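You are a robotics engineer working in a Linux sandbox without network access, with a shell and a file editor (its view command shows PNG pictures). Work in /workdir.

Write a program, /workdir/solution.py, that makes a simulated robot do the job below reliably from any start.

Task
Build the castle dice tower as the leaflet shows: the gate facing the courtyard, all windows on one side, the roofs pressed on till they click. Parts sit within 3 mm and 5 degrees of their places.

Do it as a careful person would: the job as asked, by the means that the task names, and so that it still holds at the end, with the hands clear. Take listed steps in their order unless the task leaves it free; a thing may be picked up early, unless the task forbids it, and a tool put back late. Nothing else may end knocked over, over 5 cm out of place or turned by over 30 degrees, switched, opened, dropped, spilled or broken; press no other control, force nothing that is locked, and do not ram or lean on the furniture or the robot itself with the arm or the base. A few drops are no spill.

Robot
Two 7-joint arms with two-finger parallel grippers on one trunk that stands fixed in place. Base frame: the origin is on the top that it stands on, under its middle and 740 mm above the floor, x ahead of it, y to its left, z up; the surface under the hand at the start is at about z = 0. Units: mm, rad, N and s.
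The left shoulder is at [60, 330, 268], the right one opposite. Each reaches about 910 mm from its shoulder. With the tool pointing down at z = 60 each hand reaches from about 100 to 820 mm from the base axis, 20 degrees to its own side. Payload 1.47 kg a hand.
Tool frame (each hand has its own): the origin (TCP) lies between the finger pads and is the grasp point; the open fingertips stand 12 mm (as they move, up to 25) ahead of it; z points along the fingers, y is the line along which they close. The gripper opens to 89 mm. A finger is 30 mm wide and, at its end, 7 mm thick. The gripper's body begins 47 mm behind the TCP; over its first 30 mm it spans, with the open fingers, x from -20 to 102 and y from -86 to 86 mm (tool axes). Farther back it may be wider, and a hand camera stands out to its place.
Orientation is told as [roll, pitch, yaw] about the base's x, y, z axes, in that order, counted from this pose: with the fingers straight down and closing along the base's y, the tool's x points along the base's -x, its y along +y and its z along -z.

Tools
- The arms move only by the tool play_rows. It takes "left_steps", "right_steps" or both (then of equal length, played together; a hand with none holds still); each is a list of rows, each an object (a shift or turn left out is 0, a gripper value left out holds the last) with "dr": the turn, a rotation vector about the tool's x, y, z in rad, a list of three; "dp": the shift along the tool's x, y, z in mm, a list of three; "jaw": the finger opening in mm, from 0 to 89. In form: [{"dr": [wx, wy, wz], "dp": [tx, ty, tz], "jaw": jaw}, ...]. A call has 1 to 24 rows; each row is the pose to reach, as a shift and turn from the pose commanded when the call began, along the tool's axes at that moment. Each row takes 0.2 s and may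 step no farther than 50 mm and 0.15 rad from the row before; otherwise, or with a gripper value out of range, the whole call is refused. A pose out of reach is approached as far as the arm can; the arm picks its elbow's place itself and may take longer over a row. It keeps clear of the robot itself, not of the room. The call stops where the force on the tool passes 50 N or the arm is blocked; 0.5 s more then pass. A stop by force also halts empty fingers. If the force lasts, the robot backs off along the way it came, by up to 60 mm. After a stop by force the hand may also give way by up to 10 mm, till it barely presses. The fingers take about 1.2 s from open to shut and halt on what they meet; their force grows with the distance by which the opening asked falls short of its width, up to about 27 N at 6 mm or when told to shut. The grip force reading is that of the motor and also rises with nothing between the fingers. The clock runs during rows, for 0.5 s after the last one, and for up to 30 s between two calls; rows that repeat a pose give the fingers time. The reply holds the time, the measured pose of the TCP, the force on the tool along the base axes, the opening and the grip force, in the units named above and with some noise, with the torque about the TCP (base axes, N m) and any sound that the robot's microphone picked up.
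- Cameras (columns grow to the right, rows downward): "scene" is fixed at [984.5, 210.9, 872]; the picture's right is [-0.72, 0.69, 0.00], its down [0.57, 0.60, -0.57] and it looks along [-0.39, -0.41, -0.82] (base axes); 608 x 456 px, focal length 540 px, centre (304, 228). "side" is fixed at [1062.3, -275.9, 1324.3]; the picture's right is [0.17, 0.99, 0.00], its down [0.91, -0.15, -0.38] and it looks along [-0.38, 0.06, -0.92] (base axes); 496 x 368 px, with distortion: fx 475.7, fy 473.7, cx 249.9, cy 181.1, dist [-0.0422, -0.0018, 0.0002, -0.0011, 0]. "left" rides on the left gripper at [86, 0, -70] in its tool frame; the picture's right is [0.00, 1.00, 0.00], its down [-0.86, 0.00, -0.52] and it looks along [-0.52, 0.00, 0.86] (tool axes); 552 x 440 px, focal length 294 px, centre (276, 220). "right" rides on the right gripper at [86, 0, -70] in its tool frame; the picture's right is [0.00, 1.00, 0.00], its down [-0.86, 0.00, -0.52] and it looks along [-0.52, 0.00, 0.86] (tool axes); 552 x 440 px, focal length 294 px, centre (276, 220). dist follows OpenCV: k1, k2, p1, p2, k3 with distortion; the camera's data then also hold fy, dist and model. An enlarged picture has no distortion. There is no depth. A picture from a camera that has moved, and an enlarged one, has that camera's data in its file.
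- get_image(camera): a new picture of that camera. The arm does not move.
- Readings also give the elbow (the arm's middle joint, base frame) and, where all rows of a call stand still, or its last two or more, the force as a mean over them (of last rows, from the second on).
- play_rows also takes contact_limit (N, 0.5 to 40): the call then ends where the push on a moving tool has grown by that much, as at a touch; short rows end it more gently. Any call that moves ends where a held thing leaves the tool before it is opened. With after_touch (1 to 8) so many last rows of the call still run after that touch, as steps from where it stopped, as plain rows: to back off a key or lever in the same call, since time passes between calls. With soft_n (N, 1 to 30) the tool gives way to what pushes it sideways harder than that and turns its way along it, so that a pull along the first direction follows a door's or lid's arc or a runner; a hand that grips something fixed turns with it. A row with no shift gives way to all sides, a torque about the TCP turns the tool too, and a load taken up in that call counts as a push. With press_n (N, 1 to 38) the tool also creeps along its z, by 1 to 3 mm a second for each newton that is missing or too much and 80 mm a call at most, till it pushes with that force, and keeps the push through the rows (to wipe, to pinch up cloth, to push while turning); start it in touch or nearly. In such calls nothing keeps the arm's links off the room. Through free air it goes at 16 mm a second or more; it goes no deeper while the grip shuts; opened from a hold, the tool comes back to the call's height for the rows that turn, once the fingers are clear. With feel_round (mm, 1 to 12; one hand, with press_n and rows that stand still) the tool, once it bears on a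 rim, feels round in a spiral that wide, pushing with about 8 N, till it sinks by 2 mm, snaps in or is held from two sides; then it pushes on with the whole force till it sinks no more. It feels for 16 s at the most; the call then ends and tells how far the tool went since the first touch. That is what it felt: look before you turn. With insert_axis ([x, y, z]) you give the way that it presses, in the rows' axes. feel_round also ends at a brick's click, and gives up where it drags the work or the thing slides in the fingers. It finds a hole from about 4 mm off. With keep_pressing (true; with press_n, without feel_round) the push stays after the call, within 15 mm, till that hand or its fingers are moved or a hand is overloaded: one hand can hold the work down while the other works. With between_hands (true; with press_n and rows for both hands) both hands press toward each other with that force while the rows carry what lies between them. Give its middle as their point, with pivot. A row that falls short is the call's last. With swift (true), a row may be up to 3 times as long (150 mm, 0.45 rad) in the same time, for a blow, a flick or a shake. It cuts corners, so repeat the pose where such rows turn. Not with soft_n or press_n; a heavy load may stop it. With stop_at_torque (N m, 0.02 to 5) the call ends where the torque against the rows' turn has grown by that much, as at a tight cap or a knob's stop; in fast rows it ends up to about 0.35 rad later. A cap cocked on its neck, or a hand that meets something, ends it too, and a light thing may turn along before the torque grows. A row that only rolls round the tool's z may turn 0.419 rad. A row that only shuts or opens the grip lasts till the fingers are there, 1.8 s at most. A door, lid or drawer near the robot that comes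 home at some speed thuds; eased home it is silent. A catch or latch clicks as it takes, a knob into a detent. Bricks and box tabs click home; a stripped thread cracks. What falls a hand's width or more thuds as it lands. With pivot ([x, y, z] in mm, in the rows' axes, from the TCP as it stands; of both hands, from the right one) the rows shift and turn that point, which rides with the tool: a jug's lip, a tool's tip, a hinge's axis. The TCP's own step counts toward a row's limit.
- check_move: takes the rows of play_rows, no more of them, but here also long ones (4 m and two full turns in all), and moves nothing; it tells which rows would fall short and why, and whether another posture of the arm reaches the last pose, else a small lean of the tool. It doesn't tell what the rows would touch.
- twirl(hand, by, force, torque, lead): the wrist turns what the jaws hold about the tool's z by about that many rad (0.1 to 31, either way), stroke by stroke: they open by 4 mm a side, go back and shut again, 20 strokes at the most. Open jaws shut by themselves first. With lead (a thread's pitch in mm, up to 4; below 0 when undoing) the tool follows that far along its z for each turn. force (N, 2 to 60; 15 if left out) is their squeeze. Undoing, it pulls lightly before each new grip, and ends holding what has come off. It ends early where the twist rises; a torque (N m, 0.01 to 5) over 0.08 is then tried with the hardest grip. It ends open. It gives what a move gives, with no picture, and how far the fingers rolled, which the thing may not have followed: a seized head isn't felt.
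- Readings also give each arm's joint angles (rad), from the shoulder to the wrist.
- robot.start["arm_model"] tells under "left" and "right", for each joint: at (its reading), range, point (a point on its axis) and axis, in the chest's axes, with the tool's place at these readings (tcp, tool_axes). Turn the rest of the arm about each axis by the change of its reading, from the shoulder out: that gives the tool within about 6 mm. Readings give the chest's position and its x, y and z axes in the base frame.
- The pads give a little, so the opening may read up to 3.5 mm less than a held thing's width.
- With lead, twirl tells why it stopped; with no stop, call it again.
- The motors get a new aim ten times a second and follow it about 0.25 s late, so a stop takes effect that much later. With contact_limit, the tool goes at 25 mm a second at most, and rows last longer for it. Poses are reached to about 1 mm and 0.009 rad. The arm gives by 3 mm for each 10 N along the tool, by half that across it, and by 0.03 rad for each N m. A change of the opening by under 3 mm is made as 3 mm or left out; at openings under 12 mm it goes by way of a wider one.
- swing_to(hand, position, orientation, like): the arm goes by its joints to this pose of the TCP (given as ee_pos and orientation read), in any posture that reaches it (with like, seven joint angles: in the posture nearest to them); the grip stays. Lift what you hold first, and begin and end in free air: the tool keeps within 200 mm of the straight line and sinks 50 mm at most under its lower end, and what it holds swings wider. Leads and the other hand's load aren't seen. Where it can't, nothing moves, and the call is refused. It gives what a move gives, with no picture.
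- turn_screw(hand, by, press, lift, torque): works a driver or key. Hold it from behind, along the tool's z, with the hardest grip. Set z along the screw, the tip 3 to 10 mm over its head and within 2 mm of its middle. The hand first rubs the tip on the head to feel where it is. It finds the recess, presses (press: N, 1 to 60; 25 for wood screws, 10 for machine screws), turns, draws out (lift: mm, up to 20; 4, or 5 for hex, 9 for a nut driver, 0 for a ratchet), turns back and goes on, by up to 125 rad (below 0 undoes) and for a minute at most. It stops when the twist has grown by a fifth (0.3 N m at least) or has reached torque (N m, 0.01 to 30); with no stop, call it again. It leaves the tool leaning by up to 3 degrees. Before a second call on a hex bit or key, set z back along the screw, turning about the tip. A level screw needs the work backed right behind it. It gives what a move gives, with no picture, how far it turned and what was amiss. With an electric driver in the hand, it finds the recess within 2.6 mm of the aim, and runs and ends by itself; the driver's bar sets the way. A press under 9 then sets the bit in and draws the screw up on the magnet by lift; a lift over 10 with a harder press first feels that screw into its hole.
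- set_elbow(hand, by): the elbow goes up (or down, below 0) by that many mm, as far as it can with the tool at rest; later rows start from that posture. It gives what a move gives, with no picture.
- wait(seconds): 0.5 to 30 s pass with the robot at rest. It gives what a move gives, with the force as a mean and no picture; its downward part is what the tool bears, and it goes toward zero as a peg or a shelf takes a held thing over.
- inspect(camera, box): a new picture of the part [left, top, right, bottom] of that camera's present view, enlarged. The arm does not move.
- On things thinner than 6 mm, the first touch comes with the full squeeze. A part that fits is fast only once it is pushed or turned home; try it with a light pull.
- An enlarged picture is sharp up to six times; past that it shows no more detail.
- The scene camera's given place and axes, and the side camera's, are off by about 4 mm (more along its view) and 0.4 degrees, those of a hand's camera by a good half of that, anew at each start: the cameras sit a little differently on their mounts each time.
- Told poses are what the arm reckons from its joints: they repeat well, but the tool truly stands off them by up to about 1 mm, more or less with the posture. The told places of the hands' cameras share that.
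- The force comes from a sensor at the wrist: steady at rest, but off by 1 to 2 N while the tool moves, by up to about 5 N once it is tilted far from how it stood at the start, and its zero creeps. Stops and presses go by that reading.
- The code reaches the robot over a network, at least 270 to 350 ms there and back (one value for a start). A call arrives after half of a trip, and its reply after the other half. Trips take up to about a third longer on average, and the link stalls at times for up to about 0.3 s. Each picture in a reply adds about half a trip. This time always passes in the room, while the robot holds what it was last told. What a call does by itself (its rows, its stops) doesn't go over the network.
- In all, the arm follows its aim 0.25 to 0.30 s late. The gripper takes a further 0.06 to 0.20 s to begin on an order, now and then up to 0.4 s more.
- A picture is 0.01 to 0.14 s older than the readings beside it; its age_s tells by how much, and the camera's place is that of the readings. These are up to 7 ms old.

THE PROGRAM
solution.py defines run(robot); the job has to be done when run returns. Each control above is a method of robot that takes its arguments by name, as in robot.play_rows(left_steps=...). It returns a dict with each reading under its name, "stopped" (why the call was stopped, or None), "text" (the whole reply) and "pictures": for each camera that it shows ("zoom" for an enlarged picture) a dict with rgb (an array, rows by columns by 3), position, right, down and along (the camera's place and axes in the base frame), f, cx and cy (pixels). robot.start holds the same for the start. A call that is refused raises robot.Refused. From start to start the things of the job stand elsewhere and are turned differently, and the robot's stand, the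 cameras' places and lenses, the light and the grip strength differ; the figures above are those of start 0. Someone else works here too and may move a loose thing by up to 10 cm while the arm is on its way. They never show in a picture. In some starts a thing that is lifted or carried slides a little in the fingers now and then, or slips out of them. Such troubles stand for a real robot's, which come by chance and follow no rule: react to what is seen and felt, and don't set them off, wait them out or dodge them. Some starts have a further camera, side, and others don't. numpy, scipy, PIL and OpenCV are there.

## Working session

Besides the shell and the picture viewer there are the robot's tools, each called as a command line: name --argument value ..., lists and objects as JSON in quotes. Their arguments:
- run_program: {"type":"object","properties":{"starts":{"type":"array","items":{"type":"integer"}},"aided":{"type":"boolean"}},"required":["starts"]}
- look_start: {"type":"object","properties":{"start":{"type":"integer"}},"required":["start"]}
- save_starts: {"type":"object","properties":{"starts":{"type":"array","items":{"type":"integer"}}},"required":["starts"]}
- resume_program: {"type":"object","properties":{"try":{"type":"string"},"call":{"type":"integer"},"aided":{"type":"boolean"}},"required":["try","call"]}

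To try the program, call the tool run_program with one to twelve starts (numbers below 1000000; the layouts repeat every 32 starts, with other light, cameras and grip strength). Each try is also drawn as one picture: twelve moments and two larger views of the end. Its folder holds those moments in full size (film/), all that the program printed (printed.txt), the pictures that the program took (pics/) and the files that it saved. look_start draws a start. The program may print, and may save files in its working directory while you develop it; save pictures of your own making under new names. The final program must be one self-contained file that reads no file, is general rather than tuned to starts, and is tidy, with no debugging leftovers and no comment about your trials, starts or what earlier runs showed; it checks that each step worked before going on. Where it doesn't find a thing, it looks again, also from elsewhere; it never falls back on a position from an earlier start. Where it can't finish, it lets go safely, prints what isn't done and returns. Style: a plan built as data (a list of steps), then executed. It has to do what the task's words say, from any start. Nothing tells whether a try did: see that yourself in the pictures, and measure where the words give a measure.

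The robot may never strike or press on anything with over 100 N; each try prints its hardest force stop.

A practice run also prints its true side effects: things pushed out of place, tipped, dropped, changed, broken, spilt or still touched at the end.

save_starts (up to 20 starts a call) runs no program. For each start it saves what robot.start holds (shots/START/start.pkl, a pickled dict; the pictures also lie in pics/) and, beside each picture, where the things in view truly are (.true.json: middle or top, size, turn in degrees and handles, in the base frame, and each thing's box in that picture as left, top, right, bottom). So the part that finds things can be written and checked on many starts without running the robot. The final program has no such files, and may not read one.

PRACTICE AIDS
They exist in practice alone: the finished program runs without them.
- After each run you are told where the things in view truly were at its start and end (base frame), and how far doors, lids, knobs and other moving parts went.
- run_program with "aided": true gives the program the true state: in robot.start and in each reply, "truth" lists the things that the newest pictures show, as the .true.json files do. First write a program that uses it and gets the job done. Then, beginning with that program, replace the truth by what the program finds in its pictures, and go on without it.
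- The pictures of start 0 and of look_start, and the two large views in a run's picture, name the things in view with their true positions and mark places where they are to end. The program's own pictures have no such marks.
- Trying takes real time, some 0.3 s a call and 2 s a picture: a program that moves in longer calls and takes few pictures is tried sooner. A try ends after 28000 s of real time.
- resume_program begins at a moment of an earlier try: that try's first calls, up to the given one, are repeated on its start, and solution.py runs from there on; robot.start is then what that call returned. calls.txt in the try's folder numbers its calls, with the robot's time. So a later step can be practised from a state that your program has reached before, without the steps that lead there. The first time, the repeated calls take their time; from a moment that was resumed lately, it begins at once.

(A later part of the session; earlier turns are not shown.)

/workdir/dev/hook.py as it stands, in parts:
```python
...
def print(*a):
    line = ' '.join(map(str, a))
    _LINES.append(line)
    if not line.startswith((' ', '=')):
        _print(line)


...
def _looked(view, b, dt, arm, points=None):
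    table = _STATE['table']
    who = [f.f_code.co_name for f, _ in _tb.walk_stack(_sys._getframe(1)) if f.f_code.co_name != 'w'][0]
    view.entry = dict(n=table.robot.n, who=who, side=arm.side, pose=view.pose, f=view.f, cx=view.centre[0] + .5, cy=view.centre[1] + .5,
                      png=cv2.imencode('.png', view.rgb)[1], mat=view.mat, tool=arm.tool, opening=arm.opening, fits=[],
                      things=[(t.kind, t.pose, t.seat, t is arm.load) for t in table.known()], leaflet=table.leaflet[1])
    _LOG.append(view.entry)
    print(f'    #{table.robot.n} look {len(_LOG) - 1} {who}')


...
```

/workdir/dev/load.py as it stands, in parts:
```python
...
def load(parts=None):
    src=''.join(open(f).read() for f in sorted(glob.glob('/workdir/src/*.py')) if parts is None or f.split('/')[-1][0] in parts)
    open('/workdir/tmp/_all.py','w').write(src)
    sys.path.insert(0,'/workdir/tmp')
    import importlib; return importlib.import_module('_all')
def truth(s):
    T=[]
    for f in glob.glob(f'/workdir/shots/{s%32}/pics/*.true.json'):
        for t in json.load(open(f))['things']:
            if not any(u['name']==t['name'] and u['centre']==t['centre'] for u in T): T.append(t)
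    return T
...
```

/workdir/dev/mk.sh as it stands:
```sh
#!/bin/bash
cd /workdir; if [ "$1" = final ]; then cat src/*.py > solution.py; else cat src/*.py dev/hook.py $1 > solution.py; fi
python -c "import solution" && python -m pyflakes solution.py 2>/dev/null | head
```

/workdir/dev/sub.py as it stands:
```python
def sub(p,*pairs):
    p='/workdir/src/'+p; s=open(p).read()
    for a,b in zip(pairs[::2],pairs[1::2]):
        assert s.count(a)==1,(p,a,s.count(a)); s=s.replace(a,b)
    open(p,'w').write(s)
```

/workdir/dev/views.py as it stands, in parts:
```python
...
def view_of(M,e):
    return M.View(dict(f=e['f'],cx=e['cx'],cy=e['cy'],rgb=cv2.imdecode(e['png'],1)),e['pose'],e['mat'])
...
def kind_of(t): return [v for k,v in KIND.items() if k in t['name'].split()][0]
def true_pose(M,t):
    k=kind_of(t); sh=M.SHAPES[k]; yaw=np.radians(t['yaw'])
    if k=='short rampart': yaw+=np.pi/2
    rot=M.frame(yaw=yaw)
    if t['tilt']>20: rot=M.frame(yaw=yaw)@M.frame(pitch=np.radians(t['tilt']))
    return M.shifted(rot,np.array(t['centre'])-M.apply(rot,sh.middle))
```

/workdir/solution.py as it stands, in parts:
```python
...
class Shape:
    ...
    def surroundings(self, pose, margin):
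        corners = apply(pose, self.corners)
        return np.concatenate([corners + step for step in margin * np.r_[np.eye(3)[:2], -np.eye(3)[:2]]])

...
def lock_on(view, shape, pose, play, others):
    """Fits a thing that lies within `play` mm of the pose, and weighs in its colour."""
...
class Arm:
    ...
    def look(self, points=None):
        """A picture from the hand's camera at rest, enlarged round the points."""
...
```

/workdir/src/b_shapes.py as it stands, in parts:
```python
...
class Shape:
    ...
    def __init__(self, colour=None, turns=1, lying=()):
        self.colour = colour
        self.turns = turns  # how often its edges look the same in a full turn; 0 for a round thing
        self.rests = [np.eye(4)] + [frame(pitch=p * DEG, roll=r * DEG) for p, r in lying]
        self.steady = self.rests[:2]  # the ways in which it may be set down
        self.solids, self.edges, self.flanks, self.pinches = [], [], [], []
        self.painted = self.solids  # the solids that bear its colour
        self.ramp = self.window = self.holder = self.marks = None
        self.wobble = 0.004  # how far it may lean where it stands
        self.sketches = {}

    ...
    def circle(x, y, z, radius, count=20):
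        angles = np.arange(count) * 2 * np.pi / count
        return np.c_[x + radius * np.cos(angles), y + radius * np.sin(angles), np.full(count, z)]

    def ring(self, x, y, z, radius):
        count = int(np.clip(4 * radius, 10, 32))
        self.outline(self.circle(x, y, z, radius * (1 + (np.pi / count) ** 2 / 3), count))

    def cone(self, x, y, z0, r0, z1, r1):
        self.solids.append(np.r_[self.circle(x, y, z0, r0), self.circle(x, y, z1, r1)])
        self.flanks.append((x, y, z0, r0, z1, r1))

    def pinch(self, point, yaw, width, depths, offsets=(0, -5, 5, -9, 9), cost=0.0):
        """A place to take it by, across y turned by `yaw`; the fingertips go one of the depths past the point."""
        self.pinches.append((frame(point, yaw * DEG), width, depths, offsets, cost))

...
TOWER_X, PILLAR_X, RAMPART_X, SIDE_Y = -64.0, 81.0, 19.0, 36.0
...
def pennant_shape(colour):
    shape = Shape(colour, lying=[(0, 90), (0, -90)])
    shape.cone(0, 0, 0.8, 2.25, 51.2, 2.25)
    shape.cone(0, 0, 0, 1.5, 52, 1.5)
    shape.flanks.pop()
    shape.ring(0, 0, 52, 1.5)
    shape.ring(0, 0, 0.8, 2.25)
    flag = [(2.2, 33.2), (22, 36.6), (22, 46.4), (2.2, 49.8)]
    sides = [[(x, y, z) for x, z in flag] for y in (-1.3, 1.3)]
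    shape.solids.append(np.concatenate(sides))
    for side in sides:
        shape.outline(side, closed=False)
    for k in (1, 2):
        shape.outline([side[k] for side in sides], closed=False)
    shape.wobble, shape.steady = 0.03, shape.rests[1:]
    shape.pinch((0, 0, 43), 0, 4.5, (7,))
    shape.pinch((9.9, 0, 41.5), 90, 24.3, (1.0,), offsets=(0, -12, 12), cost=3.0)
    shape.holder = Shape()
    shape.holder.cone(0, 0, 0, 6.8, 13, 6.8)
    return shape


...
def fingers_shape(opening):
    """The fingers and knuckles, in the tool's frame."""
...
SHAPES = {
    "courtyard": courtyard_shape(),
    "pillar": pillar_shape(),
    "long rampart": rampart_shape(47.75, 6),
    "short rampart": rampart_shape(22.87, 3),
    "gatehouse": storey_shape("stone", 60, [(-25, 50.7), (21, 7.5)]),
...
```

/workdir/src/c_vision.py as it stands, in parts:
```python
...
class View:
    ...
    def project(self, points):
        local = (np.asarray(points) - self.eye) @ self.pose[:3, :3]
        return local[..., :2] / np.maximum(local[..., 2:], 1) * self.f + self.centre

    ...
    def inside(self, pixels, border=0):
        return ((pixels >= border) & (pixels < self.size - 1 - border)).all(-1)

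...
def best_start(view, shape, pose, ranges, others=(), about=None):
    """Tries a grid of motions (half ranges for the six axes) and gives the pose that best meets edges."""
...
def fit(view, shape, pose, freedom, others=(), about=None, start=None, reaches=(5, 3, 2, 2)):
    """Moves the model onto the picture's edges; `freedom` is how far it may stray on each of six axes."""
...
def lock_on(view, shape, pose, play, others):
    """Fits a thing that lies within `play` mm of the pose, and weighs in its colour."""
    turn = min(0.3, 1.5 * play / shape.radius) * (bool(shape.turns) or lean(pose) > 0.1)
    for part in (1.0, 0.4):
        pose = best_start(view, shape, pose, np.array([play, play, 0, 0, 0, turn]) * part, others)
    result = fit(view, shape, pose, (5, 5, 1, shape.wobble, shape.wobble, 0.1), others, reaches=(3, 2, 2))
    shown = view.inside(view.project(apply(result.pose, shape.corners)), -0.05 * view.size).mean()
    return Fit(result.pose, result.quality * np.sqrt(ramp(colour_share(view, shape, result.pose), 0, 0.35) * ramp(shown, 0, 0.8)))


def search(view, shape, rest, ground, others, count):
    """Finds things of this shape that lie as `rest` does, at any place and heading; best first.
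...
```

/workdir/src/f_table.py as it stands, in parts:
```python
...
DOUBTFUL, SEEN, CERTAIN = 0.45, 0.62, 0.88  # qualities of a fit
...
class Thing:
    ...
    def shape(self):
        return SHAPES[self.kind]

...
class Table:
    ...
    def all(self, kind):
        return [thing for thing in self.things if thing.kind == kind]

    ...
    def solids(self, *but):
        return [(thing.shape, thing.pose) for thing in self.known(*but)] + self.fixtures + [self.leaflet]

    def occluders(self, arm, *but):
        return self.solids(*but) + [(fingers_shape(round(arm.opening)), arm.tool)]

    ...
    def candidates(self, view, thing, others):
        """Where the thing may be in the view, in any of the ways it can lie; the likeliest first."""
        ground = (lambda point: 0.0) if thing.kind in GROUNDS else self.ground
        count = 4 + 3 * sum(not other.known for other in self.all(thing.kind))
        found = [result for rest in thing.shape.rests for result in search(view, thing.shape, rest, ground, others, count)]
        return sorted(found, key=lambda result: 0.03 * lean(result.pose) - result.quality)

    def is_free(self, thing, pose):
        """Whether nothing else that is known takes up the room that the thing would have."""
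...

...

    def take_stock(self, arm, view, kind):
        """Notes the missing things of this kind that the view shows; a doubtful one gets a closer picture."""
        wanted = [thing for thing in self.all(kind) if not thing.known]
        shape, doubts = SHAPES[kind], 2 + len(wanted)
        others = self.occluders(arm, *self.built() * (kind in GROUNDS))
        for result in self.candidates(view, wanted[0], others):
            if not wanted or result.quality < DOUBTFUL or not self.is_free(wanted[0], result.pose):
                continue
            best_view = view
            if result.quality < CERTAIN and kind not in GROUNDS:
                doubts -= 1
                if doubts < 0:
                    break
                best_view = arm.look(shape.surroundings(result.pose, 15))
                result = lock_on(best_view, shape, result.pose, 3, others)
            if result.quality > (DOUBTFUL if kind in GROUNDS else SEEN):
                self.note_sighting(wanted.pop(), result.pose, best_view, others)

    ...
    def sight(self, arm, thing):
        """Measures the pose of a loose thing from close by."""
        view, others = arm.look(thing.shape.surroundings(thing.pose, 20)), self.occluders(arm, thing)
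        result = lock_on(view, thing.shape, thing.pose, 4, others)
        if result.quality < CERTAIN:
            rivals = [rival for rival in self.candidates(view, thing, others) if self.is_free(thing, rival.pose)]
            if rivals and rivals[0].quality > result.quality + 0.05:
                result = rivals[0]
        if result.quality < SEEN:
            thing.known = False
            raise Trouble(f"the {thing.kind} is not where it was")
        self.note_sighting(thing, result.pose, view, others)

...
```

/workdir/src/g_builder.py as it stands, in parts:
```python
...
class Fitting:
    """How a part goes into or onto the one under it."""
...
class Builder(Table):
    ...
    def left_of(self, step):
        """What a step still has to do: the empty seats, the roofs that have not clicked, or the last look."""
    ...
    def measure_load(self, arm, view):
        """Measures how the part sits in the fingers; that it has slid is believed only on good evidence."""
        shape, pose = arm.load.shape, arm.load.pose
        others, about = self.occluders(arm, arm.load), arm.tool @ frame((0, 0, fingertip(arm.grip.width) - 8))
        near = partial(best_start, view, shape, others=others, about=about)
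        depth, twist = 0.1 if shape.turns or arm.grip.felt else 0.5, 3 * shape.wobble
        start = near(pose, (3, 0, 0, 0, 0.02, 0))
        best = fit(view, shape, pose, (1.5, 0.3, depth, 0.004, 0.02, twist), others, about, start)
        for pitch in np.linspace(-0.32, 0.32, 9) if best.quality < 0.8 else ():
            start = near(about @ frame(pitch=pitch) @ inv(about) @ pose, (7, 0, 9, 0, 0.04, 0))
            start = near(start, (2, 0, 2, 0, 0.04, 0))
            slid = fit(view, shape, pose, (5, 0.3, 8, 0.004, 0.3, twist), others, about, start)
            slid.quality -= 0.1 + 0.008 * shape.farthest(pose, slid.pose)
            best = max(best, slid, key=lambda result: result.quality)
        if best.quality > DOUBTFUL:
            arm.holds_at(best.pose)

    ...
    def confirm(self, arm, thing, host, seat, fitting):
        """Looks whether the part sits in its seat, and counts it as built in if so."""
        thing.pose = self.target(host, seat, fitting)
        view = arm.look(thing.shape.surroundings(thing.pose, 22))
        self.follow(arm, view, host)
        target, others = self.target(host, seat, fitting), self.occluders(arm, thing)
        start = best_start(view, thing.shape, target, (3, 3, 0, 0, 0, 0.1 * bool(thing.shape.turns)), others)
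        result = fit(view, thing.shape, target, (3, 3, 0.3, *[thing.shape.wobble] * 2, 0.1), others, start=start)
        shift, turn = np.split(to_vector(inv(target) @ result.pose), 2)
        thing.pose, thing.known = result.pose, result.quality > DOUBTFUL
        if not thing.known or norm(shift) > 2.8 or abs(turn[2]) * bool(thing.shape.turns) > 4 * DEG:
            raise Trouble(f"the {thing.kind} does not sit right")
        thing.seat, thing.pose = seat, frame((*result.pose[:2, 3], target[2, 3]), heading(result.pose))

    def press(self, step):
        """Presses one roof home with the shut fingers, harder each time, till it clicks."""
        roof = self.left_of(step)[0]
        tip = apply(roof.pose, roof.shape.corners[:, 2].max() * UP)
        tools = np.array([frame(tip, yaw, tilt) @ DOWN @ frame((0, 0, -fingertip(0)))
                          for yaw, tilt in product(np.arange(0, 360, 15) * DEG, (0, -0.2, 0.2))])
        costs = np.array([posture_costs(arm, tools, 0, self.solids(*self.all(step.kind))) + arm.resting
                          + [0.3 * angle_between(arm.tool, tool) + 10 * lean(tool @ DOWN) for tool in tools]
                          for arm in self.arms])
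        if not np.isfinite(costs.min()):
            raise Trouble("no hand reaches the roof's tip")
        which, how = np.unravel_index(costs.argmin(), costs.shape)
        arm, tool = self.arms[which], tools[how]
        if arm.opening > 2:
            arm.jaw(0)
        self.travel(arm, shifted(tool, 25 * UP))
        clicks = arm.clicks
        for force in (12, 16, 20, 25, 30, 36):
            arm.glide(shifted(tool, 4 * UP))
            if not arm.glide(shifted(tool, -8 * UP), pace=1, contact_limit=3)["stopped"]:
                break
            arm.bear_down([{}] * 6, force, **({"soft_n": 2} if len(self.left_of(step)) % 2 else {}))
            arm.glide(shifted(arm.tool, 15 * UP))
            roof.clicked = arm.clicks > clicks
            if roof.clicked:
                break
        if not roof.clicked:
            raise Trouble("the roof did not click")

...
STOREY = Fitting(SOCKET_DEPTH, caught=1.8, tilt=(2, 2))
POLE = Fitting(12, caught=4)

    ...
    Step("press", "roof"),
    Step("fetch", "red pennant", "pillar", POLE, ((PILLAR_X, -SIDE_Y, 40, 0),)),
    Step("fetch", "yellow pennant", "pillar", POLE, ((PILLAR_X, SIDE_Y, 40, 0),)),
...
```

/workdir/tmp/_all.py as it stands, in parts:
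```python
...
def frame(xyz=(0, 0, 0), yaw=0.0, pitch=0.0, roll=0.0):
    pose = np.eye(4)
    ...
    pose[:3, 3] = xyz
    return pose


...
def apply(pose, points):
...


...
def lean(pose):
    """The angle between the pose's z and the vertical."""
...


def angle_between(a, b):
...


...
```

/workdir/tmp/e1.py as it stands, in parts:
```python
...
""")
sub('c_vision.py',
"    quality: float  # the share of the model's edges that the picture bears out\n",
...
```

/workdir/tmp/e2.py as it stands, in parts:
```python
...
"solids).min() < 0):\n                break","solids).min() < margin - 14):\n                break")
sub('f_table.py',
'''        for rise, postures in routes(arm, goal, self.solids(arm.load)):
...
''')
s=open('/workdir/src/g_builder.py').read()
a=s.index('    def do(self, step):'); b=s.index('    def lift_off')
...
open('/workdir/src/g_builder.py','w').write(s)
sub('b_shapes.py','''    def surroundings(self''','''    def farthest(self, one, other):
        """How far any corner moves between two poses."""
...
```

View /workdir/tmp/a.png

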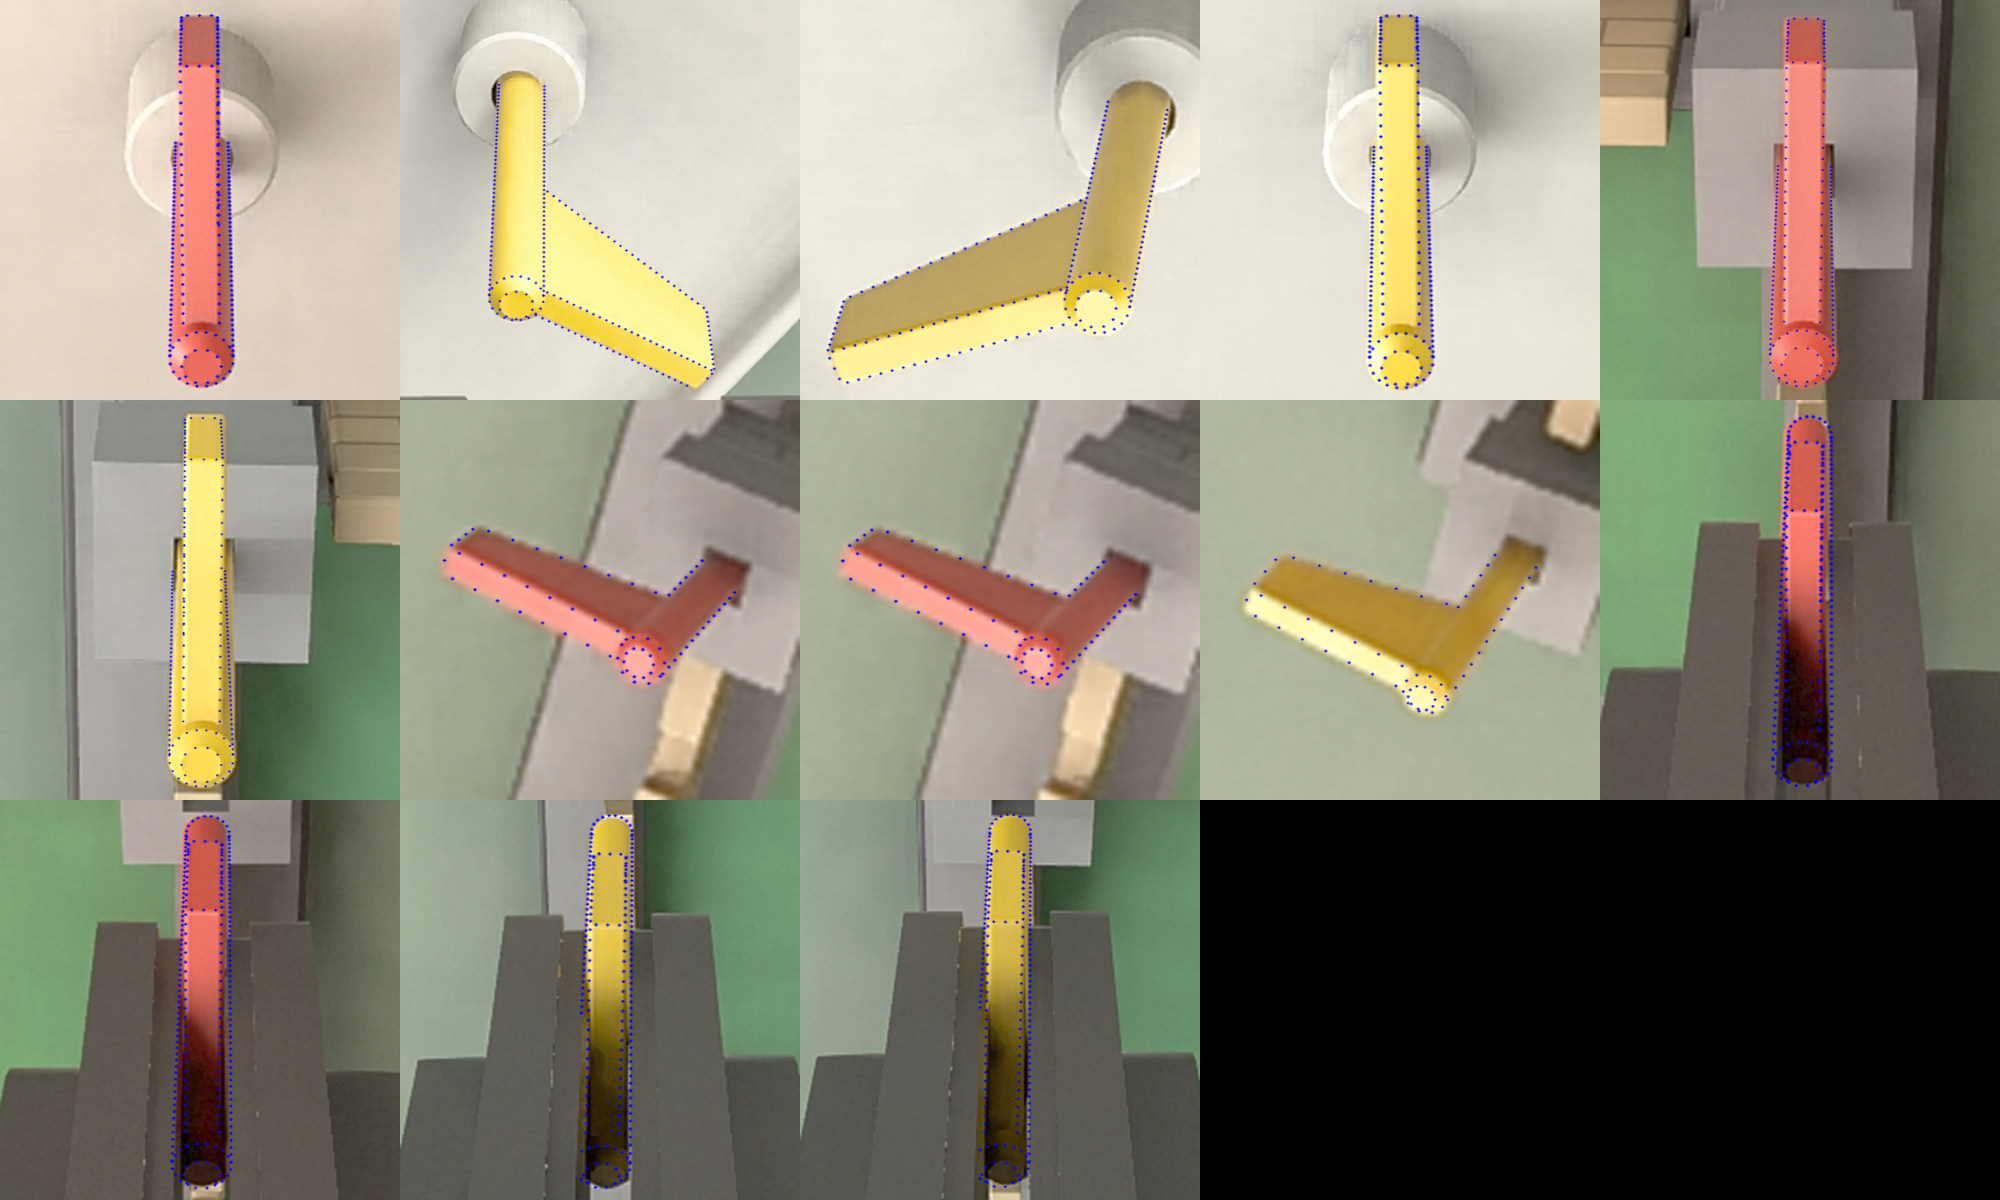

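```bash
cd /workdir && cat > tmp/b2.py <<'EOF'
import sys; sys.path.insert(0,'/workdir/dev')
from load import *; from views import *
M=load('abcd'); np.set_printoptions(precision=1,suppress=True,linewidth=200)
import glob,os
D=M.DEG
for f in sorted(glob.glob('/workdir/runs/01[2-9]*/log.pkl')+glob.glob('/workdir/runs/0[2-9]*/log.pkl')):
    r=f.split('/')[-2]; s=int(r.split('start')[1]); T=truth(s)
    if len(sys.argv)>1 and not any(r.startswith(a) for a in sys.argv[1:]): continue
    for i,e in enumerate(pickle.load(open(f,'rb'))):
        if e['who'] not in('overview','sight','take_stock'): continue
        v=view_of(M,e)
        for t in T:
            if 'pennant' not in t['name']: continue
            k=kind_of(t); sh=M.SHAPES[k]; p=true_pose(M,t)
            if not v.inside(v.project(M.apply(p,sh.corners))).all() or any(kk==k and (seat is not None or held) for kk,_,seat,held in e['things']): continue
            if e['who']!='overview' and M.norm(v.project(M.apply(p,sh.middle))-v.size/2)>100: continue
            oth=[(M.SHAPES[kk],q) for kk,q,_,_ in e['things'] if kk!=k]+[(M.fingers_shape(round(e['opening'])),e['tool'])]
            t0=time.time()
            c=sorted([x for rest in sh.rests for x in M.search(v,sh,rest,lambda p:4.,oth,7)],key=lambda x:.03*M.lean(x.pose)-x.quality)
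            good=lambda x:M.norm(M.apply(x.pose,sh.middle)-M.apply(p,sh.middle))<5 and M.angle_between(x.pose,p)<.25
            print(r,i,e['who'],k,'%.1fs'%(time.time()-t0),' '.join(f"{x.quality:.2f}{'*'*int(good(x))}" for x in c[:6]),'' if c and good(c[0]) else '   <<<<')
EOF
OMP_NUM_THREADS=1 python tmp/b2.py > tmp/b2_old.txt; cat > tmp/e.py <<'EOF'
import sys; sys.path.insert(0,'dev')
from sub import sub
sub('b_shapes.py','''        self.wobble = 0.004  # how far it may lean where it stands
''','''        self.sway = 0.0  # how far it may lean where it stands
''','''    shape.cone(0, 0, 0.8, 2.25, 51.2, 2.25)
    shape.cone(0, 0, 0, 1.5, 52, 1.5)
    shape.flanks.pop()
    shape.ring(0, 0, 52, 1.5)
    shape.ring(0, 0, 0.8, 2.25)
    flag = [(2.2, 33.2), (22, 36.6), (22, 46.4), (2.2, 49.8)]
    sides = [[(x, y, z) for x, z in flag] for y in (-1.3, 1.3)]
''','''    shape.cone(0, 0, 0.8, 2.39, 51, 2.39)
    shape.solids.append(np.r_[shape.circle(0, 0, 0, 1.5), shape.circle(0, 0, 52, 1.5)])
    for z, radius in ((0.8, 2.39), (51, 2.39), (52, 1.5)):
        shape.ring(0, 0, z, radius)
    flag = [(2, 33.1), (21.87, 36.7), (21.87, 46.37), (2, 49.67)]
    sides = [[(x, y, z) for x, z in flag] for y in (-1.36, 1.36)]
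''','''    shape.wobble, shape.steady = 0.03, shape.rests[1:]
    shape.pinch((0, 0, 43), 0, 4.5, (7,))
    shape.pinch((9.9, 0, 41.5), 90, 24.3''','''    shape.sway, shape.steady, shape.rests[0] = 0.04, shape.rests[1:], frame(pitch=0.05)
    shape.pinch((0, 0, 43), 0, 4.7, (7,))
    shape.pinch((9.8, 0, 41.5), 90, 24.3''')
sub('c_vision.py','''    for part in (1.0, 0.4):
        pose = best_start(view, shape, pose, np.array([play, play, 0, 0, 0, turn]) * part, others)
    result = fit(view, shape, pose, (5, 5, 1, shape.wobble, shape.wobble, 0.1), others, reaches=(3, 2, 2))
''','''    if shape.holder and lean(pose) < 0.2:
        others = [*others, (shape.holder, pose)]
    for part in (1.0, 0.4, 0.15)[:2 + bool(shape.sway)]:
        pose = best_start(view, shape, pose, np.array([play, play, 0, shape.sway, shape.sway, turn]) * part, others)
    result = fit(view, shape, pose, (5, 5, 0.3 if shape.sway else 1, *[0.004 + shape.sway] * 2, 0.1), others, reaches=(3, 2, 2))
''')
sub('g_builder.py','3 * shape.wobble','0.012 + 2 * shape.sway','*[thing.shape.wobble] * 2','*[0.004 + thing.shape.sway] * 2',
'''(3, 3, 0, 0, 0, 0.1 * bool(thing.shape.turns))''','''(3, 3, 0, *[1.5 * thing.shape.sway] * 2, 0.1 * bool(thing.shape.turns))''',
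'POLE = Fitting(12, caught=4)','POLE = Fitting(14, caught=4)','-SIDE_Y, 40, 0','-SIDE_Y, 38, 0',' SIDE_Y, 40, 0',' SIDE_Y, 38, 0',
'''        for force in (12, 16, 20, 25, 30, 36):''','''        for force in (20, 28, 36):''',
'''force, **({"soft_n": 2} if len(self.left_of(step)) % 2 else {}))''','force)',
'''        if best.quality > DOUBTFUL:
            arm.holds_at''','''        if best.quality > 0.38:
            arm.holds_at''')
EOF
python tmp/e.py; OMP_NUM_THREADS=1 python tmp/b2.py > tmp/b2_new.txt; paste -d'\n' tmp/b2_old.txt tmp/b2_new.txt
```

```text
Traceback (most recent call last):
  File "/workdir/tmp/b2.py", line 10, in <module>
    if e['who'] not in('overview','sight','take_stock'): continue
       ~^^^^^^^
TypeError: string indices must be integers, not 'str'
Traceback (most recent call last):
  File "/workdir/tmp/b2.py", line 10, in <module>
    if e['who'] not in('overview','sight','take_stock'): continue
       ~^^^^^^^
TypeError: string indices must be integers, not 'str'
```

```bash
cd /workdir && ls runs/012_start3 runs/013_start0; python - <<'EOF'
import pickle
for r in ('012_start3','013_start0'):
    L=pickle.load(open(f'/workdir/runs/{r}/log.pkl','rb')); print(type(L), list(L.keys()) if isinstance(L,dict) else len(L))
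    if isinstance(L,dict):
        for k,v in L.items(): print(k,type(v), (list(v[0].keys()) if isinstance(v,list) and v and isinstance(v[0],dict) else ''), len(v) if hasattr(v,'__len__') else '')
EOF
```

```text
runs/012_start3:
calls.txt
film
film.png
log.pkl
pics
printed.txt
solution.py

runs/013_start0:
calls.txt
film
film.png
log.pkl
pics
printed.txt
solution.py
<class 'dict'> ['log', 'things']
log <class 'list'> ['tag', 'side', 'pose', 'f', 'cx', 'cy', 'png', 'mat', 'tool', 'opening'] 6
things <class 'list'>  4
<class 'list'> 0
```

```bash
cd /workdir && sed -i "s/    for i,e in enumerate(pickle.load(open(f,'rb'))):/    L=pickle.load(open(f,'rb')); L=[dict(e,who='overview',things=[]) for e in L['log']] if isinstance(L,dict) else L\n    for i,e in enumerate(L):/" tmp/b2.py && OMP_NUM_THREADS=1 python tmp/b2.py
```

```text
012_start1 0 overview red pennant 2.5s 0.71* 0.70 0.59* 0.63 0.62 0.60 
012_start1 2 overview red pennant 2.3s 0.64 0.59 0.61 0.61 0.50 0.49    <<<<
012_start1 2 overview yellow pennant 6.4s 0.38 0.38 0.36 0.30 0.29 0.29    <<<<
012_start1 4 overview red pennant 0.8s 0.70* 0.58 0.52 0.52 0.51 0.48 
012_start1 4 overview yellow pennant 0.7s 0.82* 0.57 0.58 0.53 0.51 0.49 
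012_start1 5 overview red pennant 0.8s 0.85* 0.64 0.58 0.55 0.49 0.49 
012_start1 5 overview yellow pennant 0.6s 0.83* 0.75 0.56 0.54 0.54 0.52 
012_start14 2 overview red pennant 2.5s 0.53 0.51 0.49 0.48 0.46 0.46    <<<<
012_start14 4 overview red pennant 0.7s 0.66* 0.58* 0.54 0.43 0.39 0.42 
012_start14 4 overview yellow pennant 0.6s 0.71* 0.47 0.40 0.40 0.40 0.39 
012_start14 5 overview red pennant 0.7s 0.73* 0.57 0.55* 0.54* 0.50 0.43 
012_start14 5 overview yellow pennant 0.6s 0.73* 0.54 0.50 0.49 0.52 0.49 
012_start25 0 overview red pennant 2.0s 0.58* 0.61 0.56 0.59 0.58 0.57 
012_start25 2 overview red pennant 2.3s 0.56 0.52 0.51 0.48 0.47 0.45    <<<<
012_start25 4 overview red pennant 0.7s 0.61* 0.54* 0.51 0.52 0.44 0.43 
012_start25 4 overview yellow pennant 0.6s 0.71* 0.70 0.68 0.64 0.59 0.50 
012_start25 5 overview red pennant 0.7s 0.82* 0.55 0.54 0.47 0.49 0.42 
012_start25 5 overview yellow pennant 0.7s 0.76* 0.64 0.62 0.56 0.57 0.54 
012_start3 4 overview red pennant 1.3s 0.63 0.55* 0.55 0.57 0.52 0.50    <<<<
012_start3 4 overview yellow pennant 0.6s 0.67 0.67* 0.65* 0.59 0.54 0.51    <<<<
012_start3 5 overview red pennant 0.9s 0.83* 0.81* 0.62 0.60 0.59 0.61 
012_start3 5 overview yellow pennant 0.7s 0.81* 0.72* 0.69 0.66 0.66 0.61 
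012_start9 4 overview red pennant 0.8s 0.65* 0.60 0.52 0.51 0.52 0.50 
012_start9 4 overview yellow pennant 0.6s 0.68 0.64 0.63* 0.62 0.59 0.54    <<<<
012_start9 5 overview red pennant 0.8s 0.85* 0.73 0.67 0.57 0.54 0.47 
012_start9 5 overview yellow pennant 0.7s 0.74* 0.63 0.64 0.57 0.59 0.56 
014_start0 3 overview red pennant 0.9s 0.76* 0.77 0.76 0.74 0.60 0.60 
014_start0 10 take_stock red pennant 1.8s 0.96* 0.66 0.55 0.44 0.43 0.47 
014_start26 3 overview red pennant 0.9s 0.82* 0.65 0.65 0.63 0.59 0.52 
014_start26 3 overview yellow pennant 0.8s 0.66* 0.57 0.60 0.55 0.53 0.58 
014_start26 8 take_stock red pennant 1.7s 0.97* 0.66 0.51 0.51 0.41 0.38 
014_start26 9 take_stock yellow pennant 1.7s 0.95* 0.70 0.64 0.52 0.39 0.34 
014_start26 10 take_stock yellow pennant 1.8s 0.94* 0.64 0.58 0.41 0.38 0.41 
014_start26 11 take_stock yellow pennant 1.9s 0.92* 0.68 0.66 0.39 0.36 0.36 
014_start26 38 overview red pennant 1.1s 0.81* 0.78* 0.65 0.59 0.58 0.60 
014_start26 38 overview yellow pennant 0.9s 0.69* 0.65 0.68 0.67 0.60 0.60 
014_start26 50 overview red pennant 1.1s 0.92* 0.72 0.71 0.57 0.54 0.57 
014_start26 50 overview yellow pennant 1.0s 0.87* 0.76 0.53 0.55 0.51 0.49 
016_start0 0 sight red pennant 3.0s 0.45 0.45 0.44 0.43 0.39* 0.37    <<<<
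016_start0 4 sight yellow pennant 3.0s 0.80* 0.50 0.49 0.42 0.30 0.28 
016_start0 6 overview yellow pennant 1.0s 0.77* 0.60 0.56 0.55 0.52 0.45 
016_start0 7 take_stock yellow pennant 2.4s 0.92* 0.61 0.58 0.25 0.28 0.23 
016_start0 8 sight yellow pennant 2.8s 0.53 0.48 0.45 0.43 0.37* 0.21    <<<<
```

```bash
cd /workdir && cat > tmp/e.py <<'EOF'
import sys; sys.path.insert(0,'dev')
from sub import sub
sub('f_table.py','''                best_view = arm.look(shape.surroundings(result.pose, 15))
                result = lock_on(best_view, shape, result.pose, 3, others)
''','''                best_view, result = self.close_up(arm, wanted[0], result.pose, others)
''','''        shape, doubts = SHAPES[kind], 2 + len(wanted)
        others =''','''        doubts = 2 + len(wanted)
        others =''',
'''    def take_stock(self''','''    def close_up(self, arm, thing, pose, others):
        """An enlarged picture of where the thing should be, and its best fit in that."""
        view = arm.look(thing.shape.surroundings(pose, 20))
        result = lock_on(view, thing.shape, pose, 4, others)
        if result.quality < CERTAIN:
            rivals = [rival for rival in self.candidates(view, thing, others) if self.is_free(thing, rival.pose)]
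            if rivals and rivals[0].quality > result.quality + 0.05:
                result = rivals[0]
        return view, result

    def take_stock(self''',
'''        view, others = arm.look(thing.shape.surroundings(thing.pose, 20)), self.occluders(arm, thing)
        result = lock_on(view, thing.shape, thing.pose, 4, others)
        if result.quality < CERTAIN:
            rivals = [rival for rival in self.candidates(view, thing, others) if self.is_free(thing, rival.pose)]
            if rivals and rivals[0].quality > result.quality + 0.05:
                result = rivals[0]
''','''        others = self.occluders(arm, thing)
        view, result = self.close_up(arm, thing, thing.pose, others)
''')
EOF
python tmp/e.py; sed -i "s/if f.f_code.co_name != 'w'\]\[0\]/if f.f_code.co_name not in ('w', 'close_up')][0]/" dev/hook.py; dev/mk.sh; ls -l --time-style=full-iso runs/*/film.png runs/*/solution.py | awk '{print $7,$9}' | sort | tail -24; tail -n1 runs/014*/calls.txt
```

```text
00:00:00.000000000 runs/014_start0/film.png
00:00:00.000000000 runs/014_start26/film.png
00:00:00.000000000 runs/015_start0/film.png
00:00:00.000000000 runs/016_start0/film.png
15:59:47.019315261 runs/004_start2/solution.py
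16:00:33.086376451 runs/005_start2/solution.py
16:03:47.036882538 runs/006_start0/solution.py
16:11:09.862333464 runs/007_start2/solution.py
16:15:42.126038837 runs/008_start2/solution.py
16:29:27.350777053 runs/009_start0/solution.py
16:36:26.197451251 runs/010_start0/solution.py
16:44:59.806790223 runs/011_start0/solution.py
17:23:20.943724343 runs/012_start10/solution.py
17:23:23.193190918 runs/012_start1/solution.py
17:23:23.270184469 runs/012_start25/solution.py
17:23:23.541141552 runs/012_start9/solution.py
17:23:52.955982058 runs/012_start14/solution.py
17:23:55.226863894 runs/012_start3/solution.py
17:53:08.369633885 runs/013_start0/solution.py
17:53:08.621847468 runs/013_start26/solution.py
17:55:46.988435081 runs/014_start26/solution.py
17:55:48.203576815 runs/014_start0/solution.py
18:58:20.993899783 runs/015_start0/solution.py
19:23:21.111875172 runs/016_start0/solution.py
==> runs/014_start0/calls.txt <==
898 1570.2 s play_rows

==> runs/014_start26/calls.txt <==
1064 1843.8 s play_rows
```

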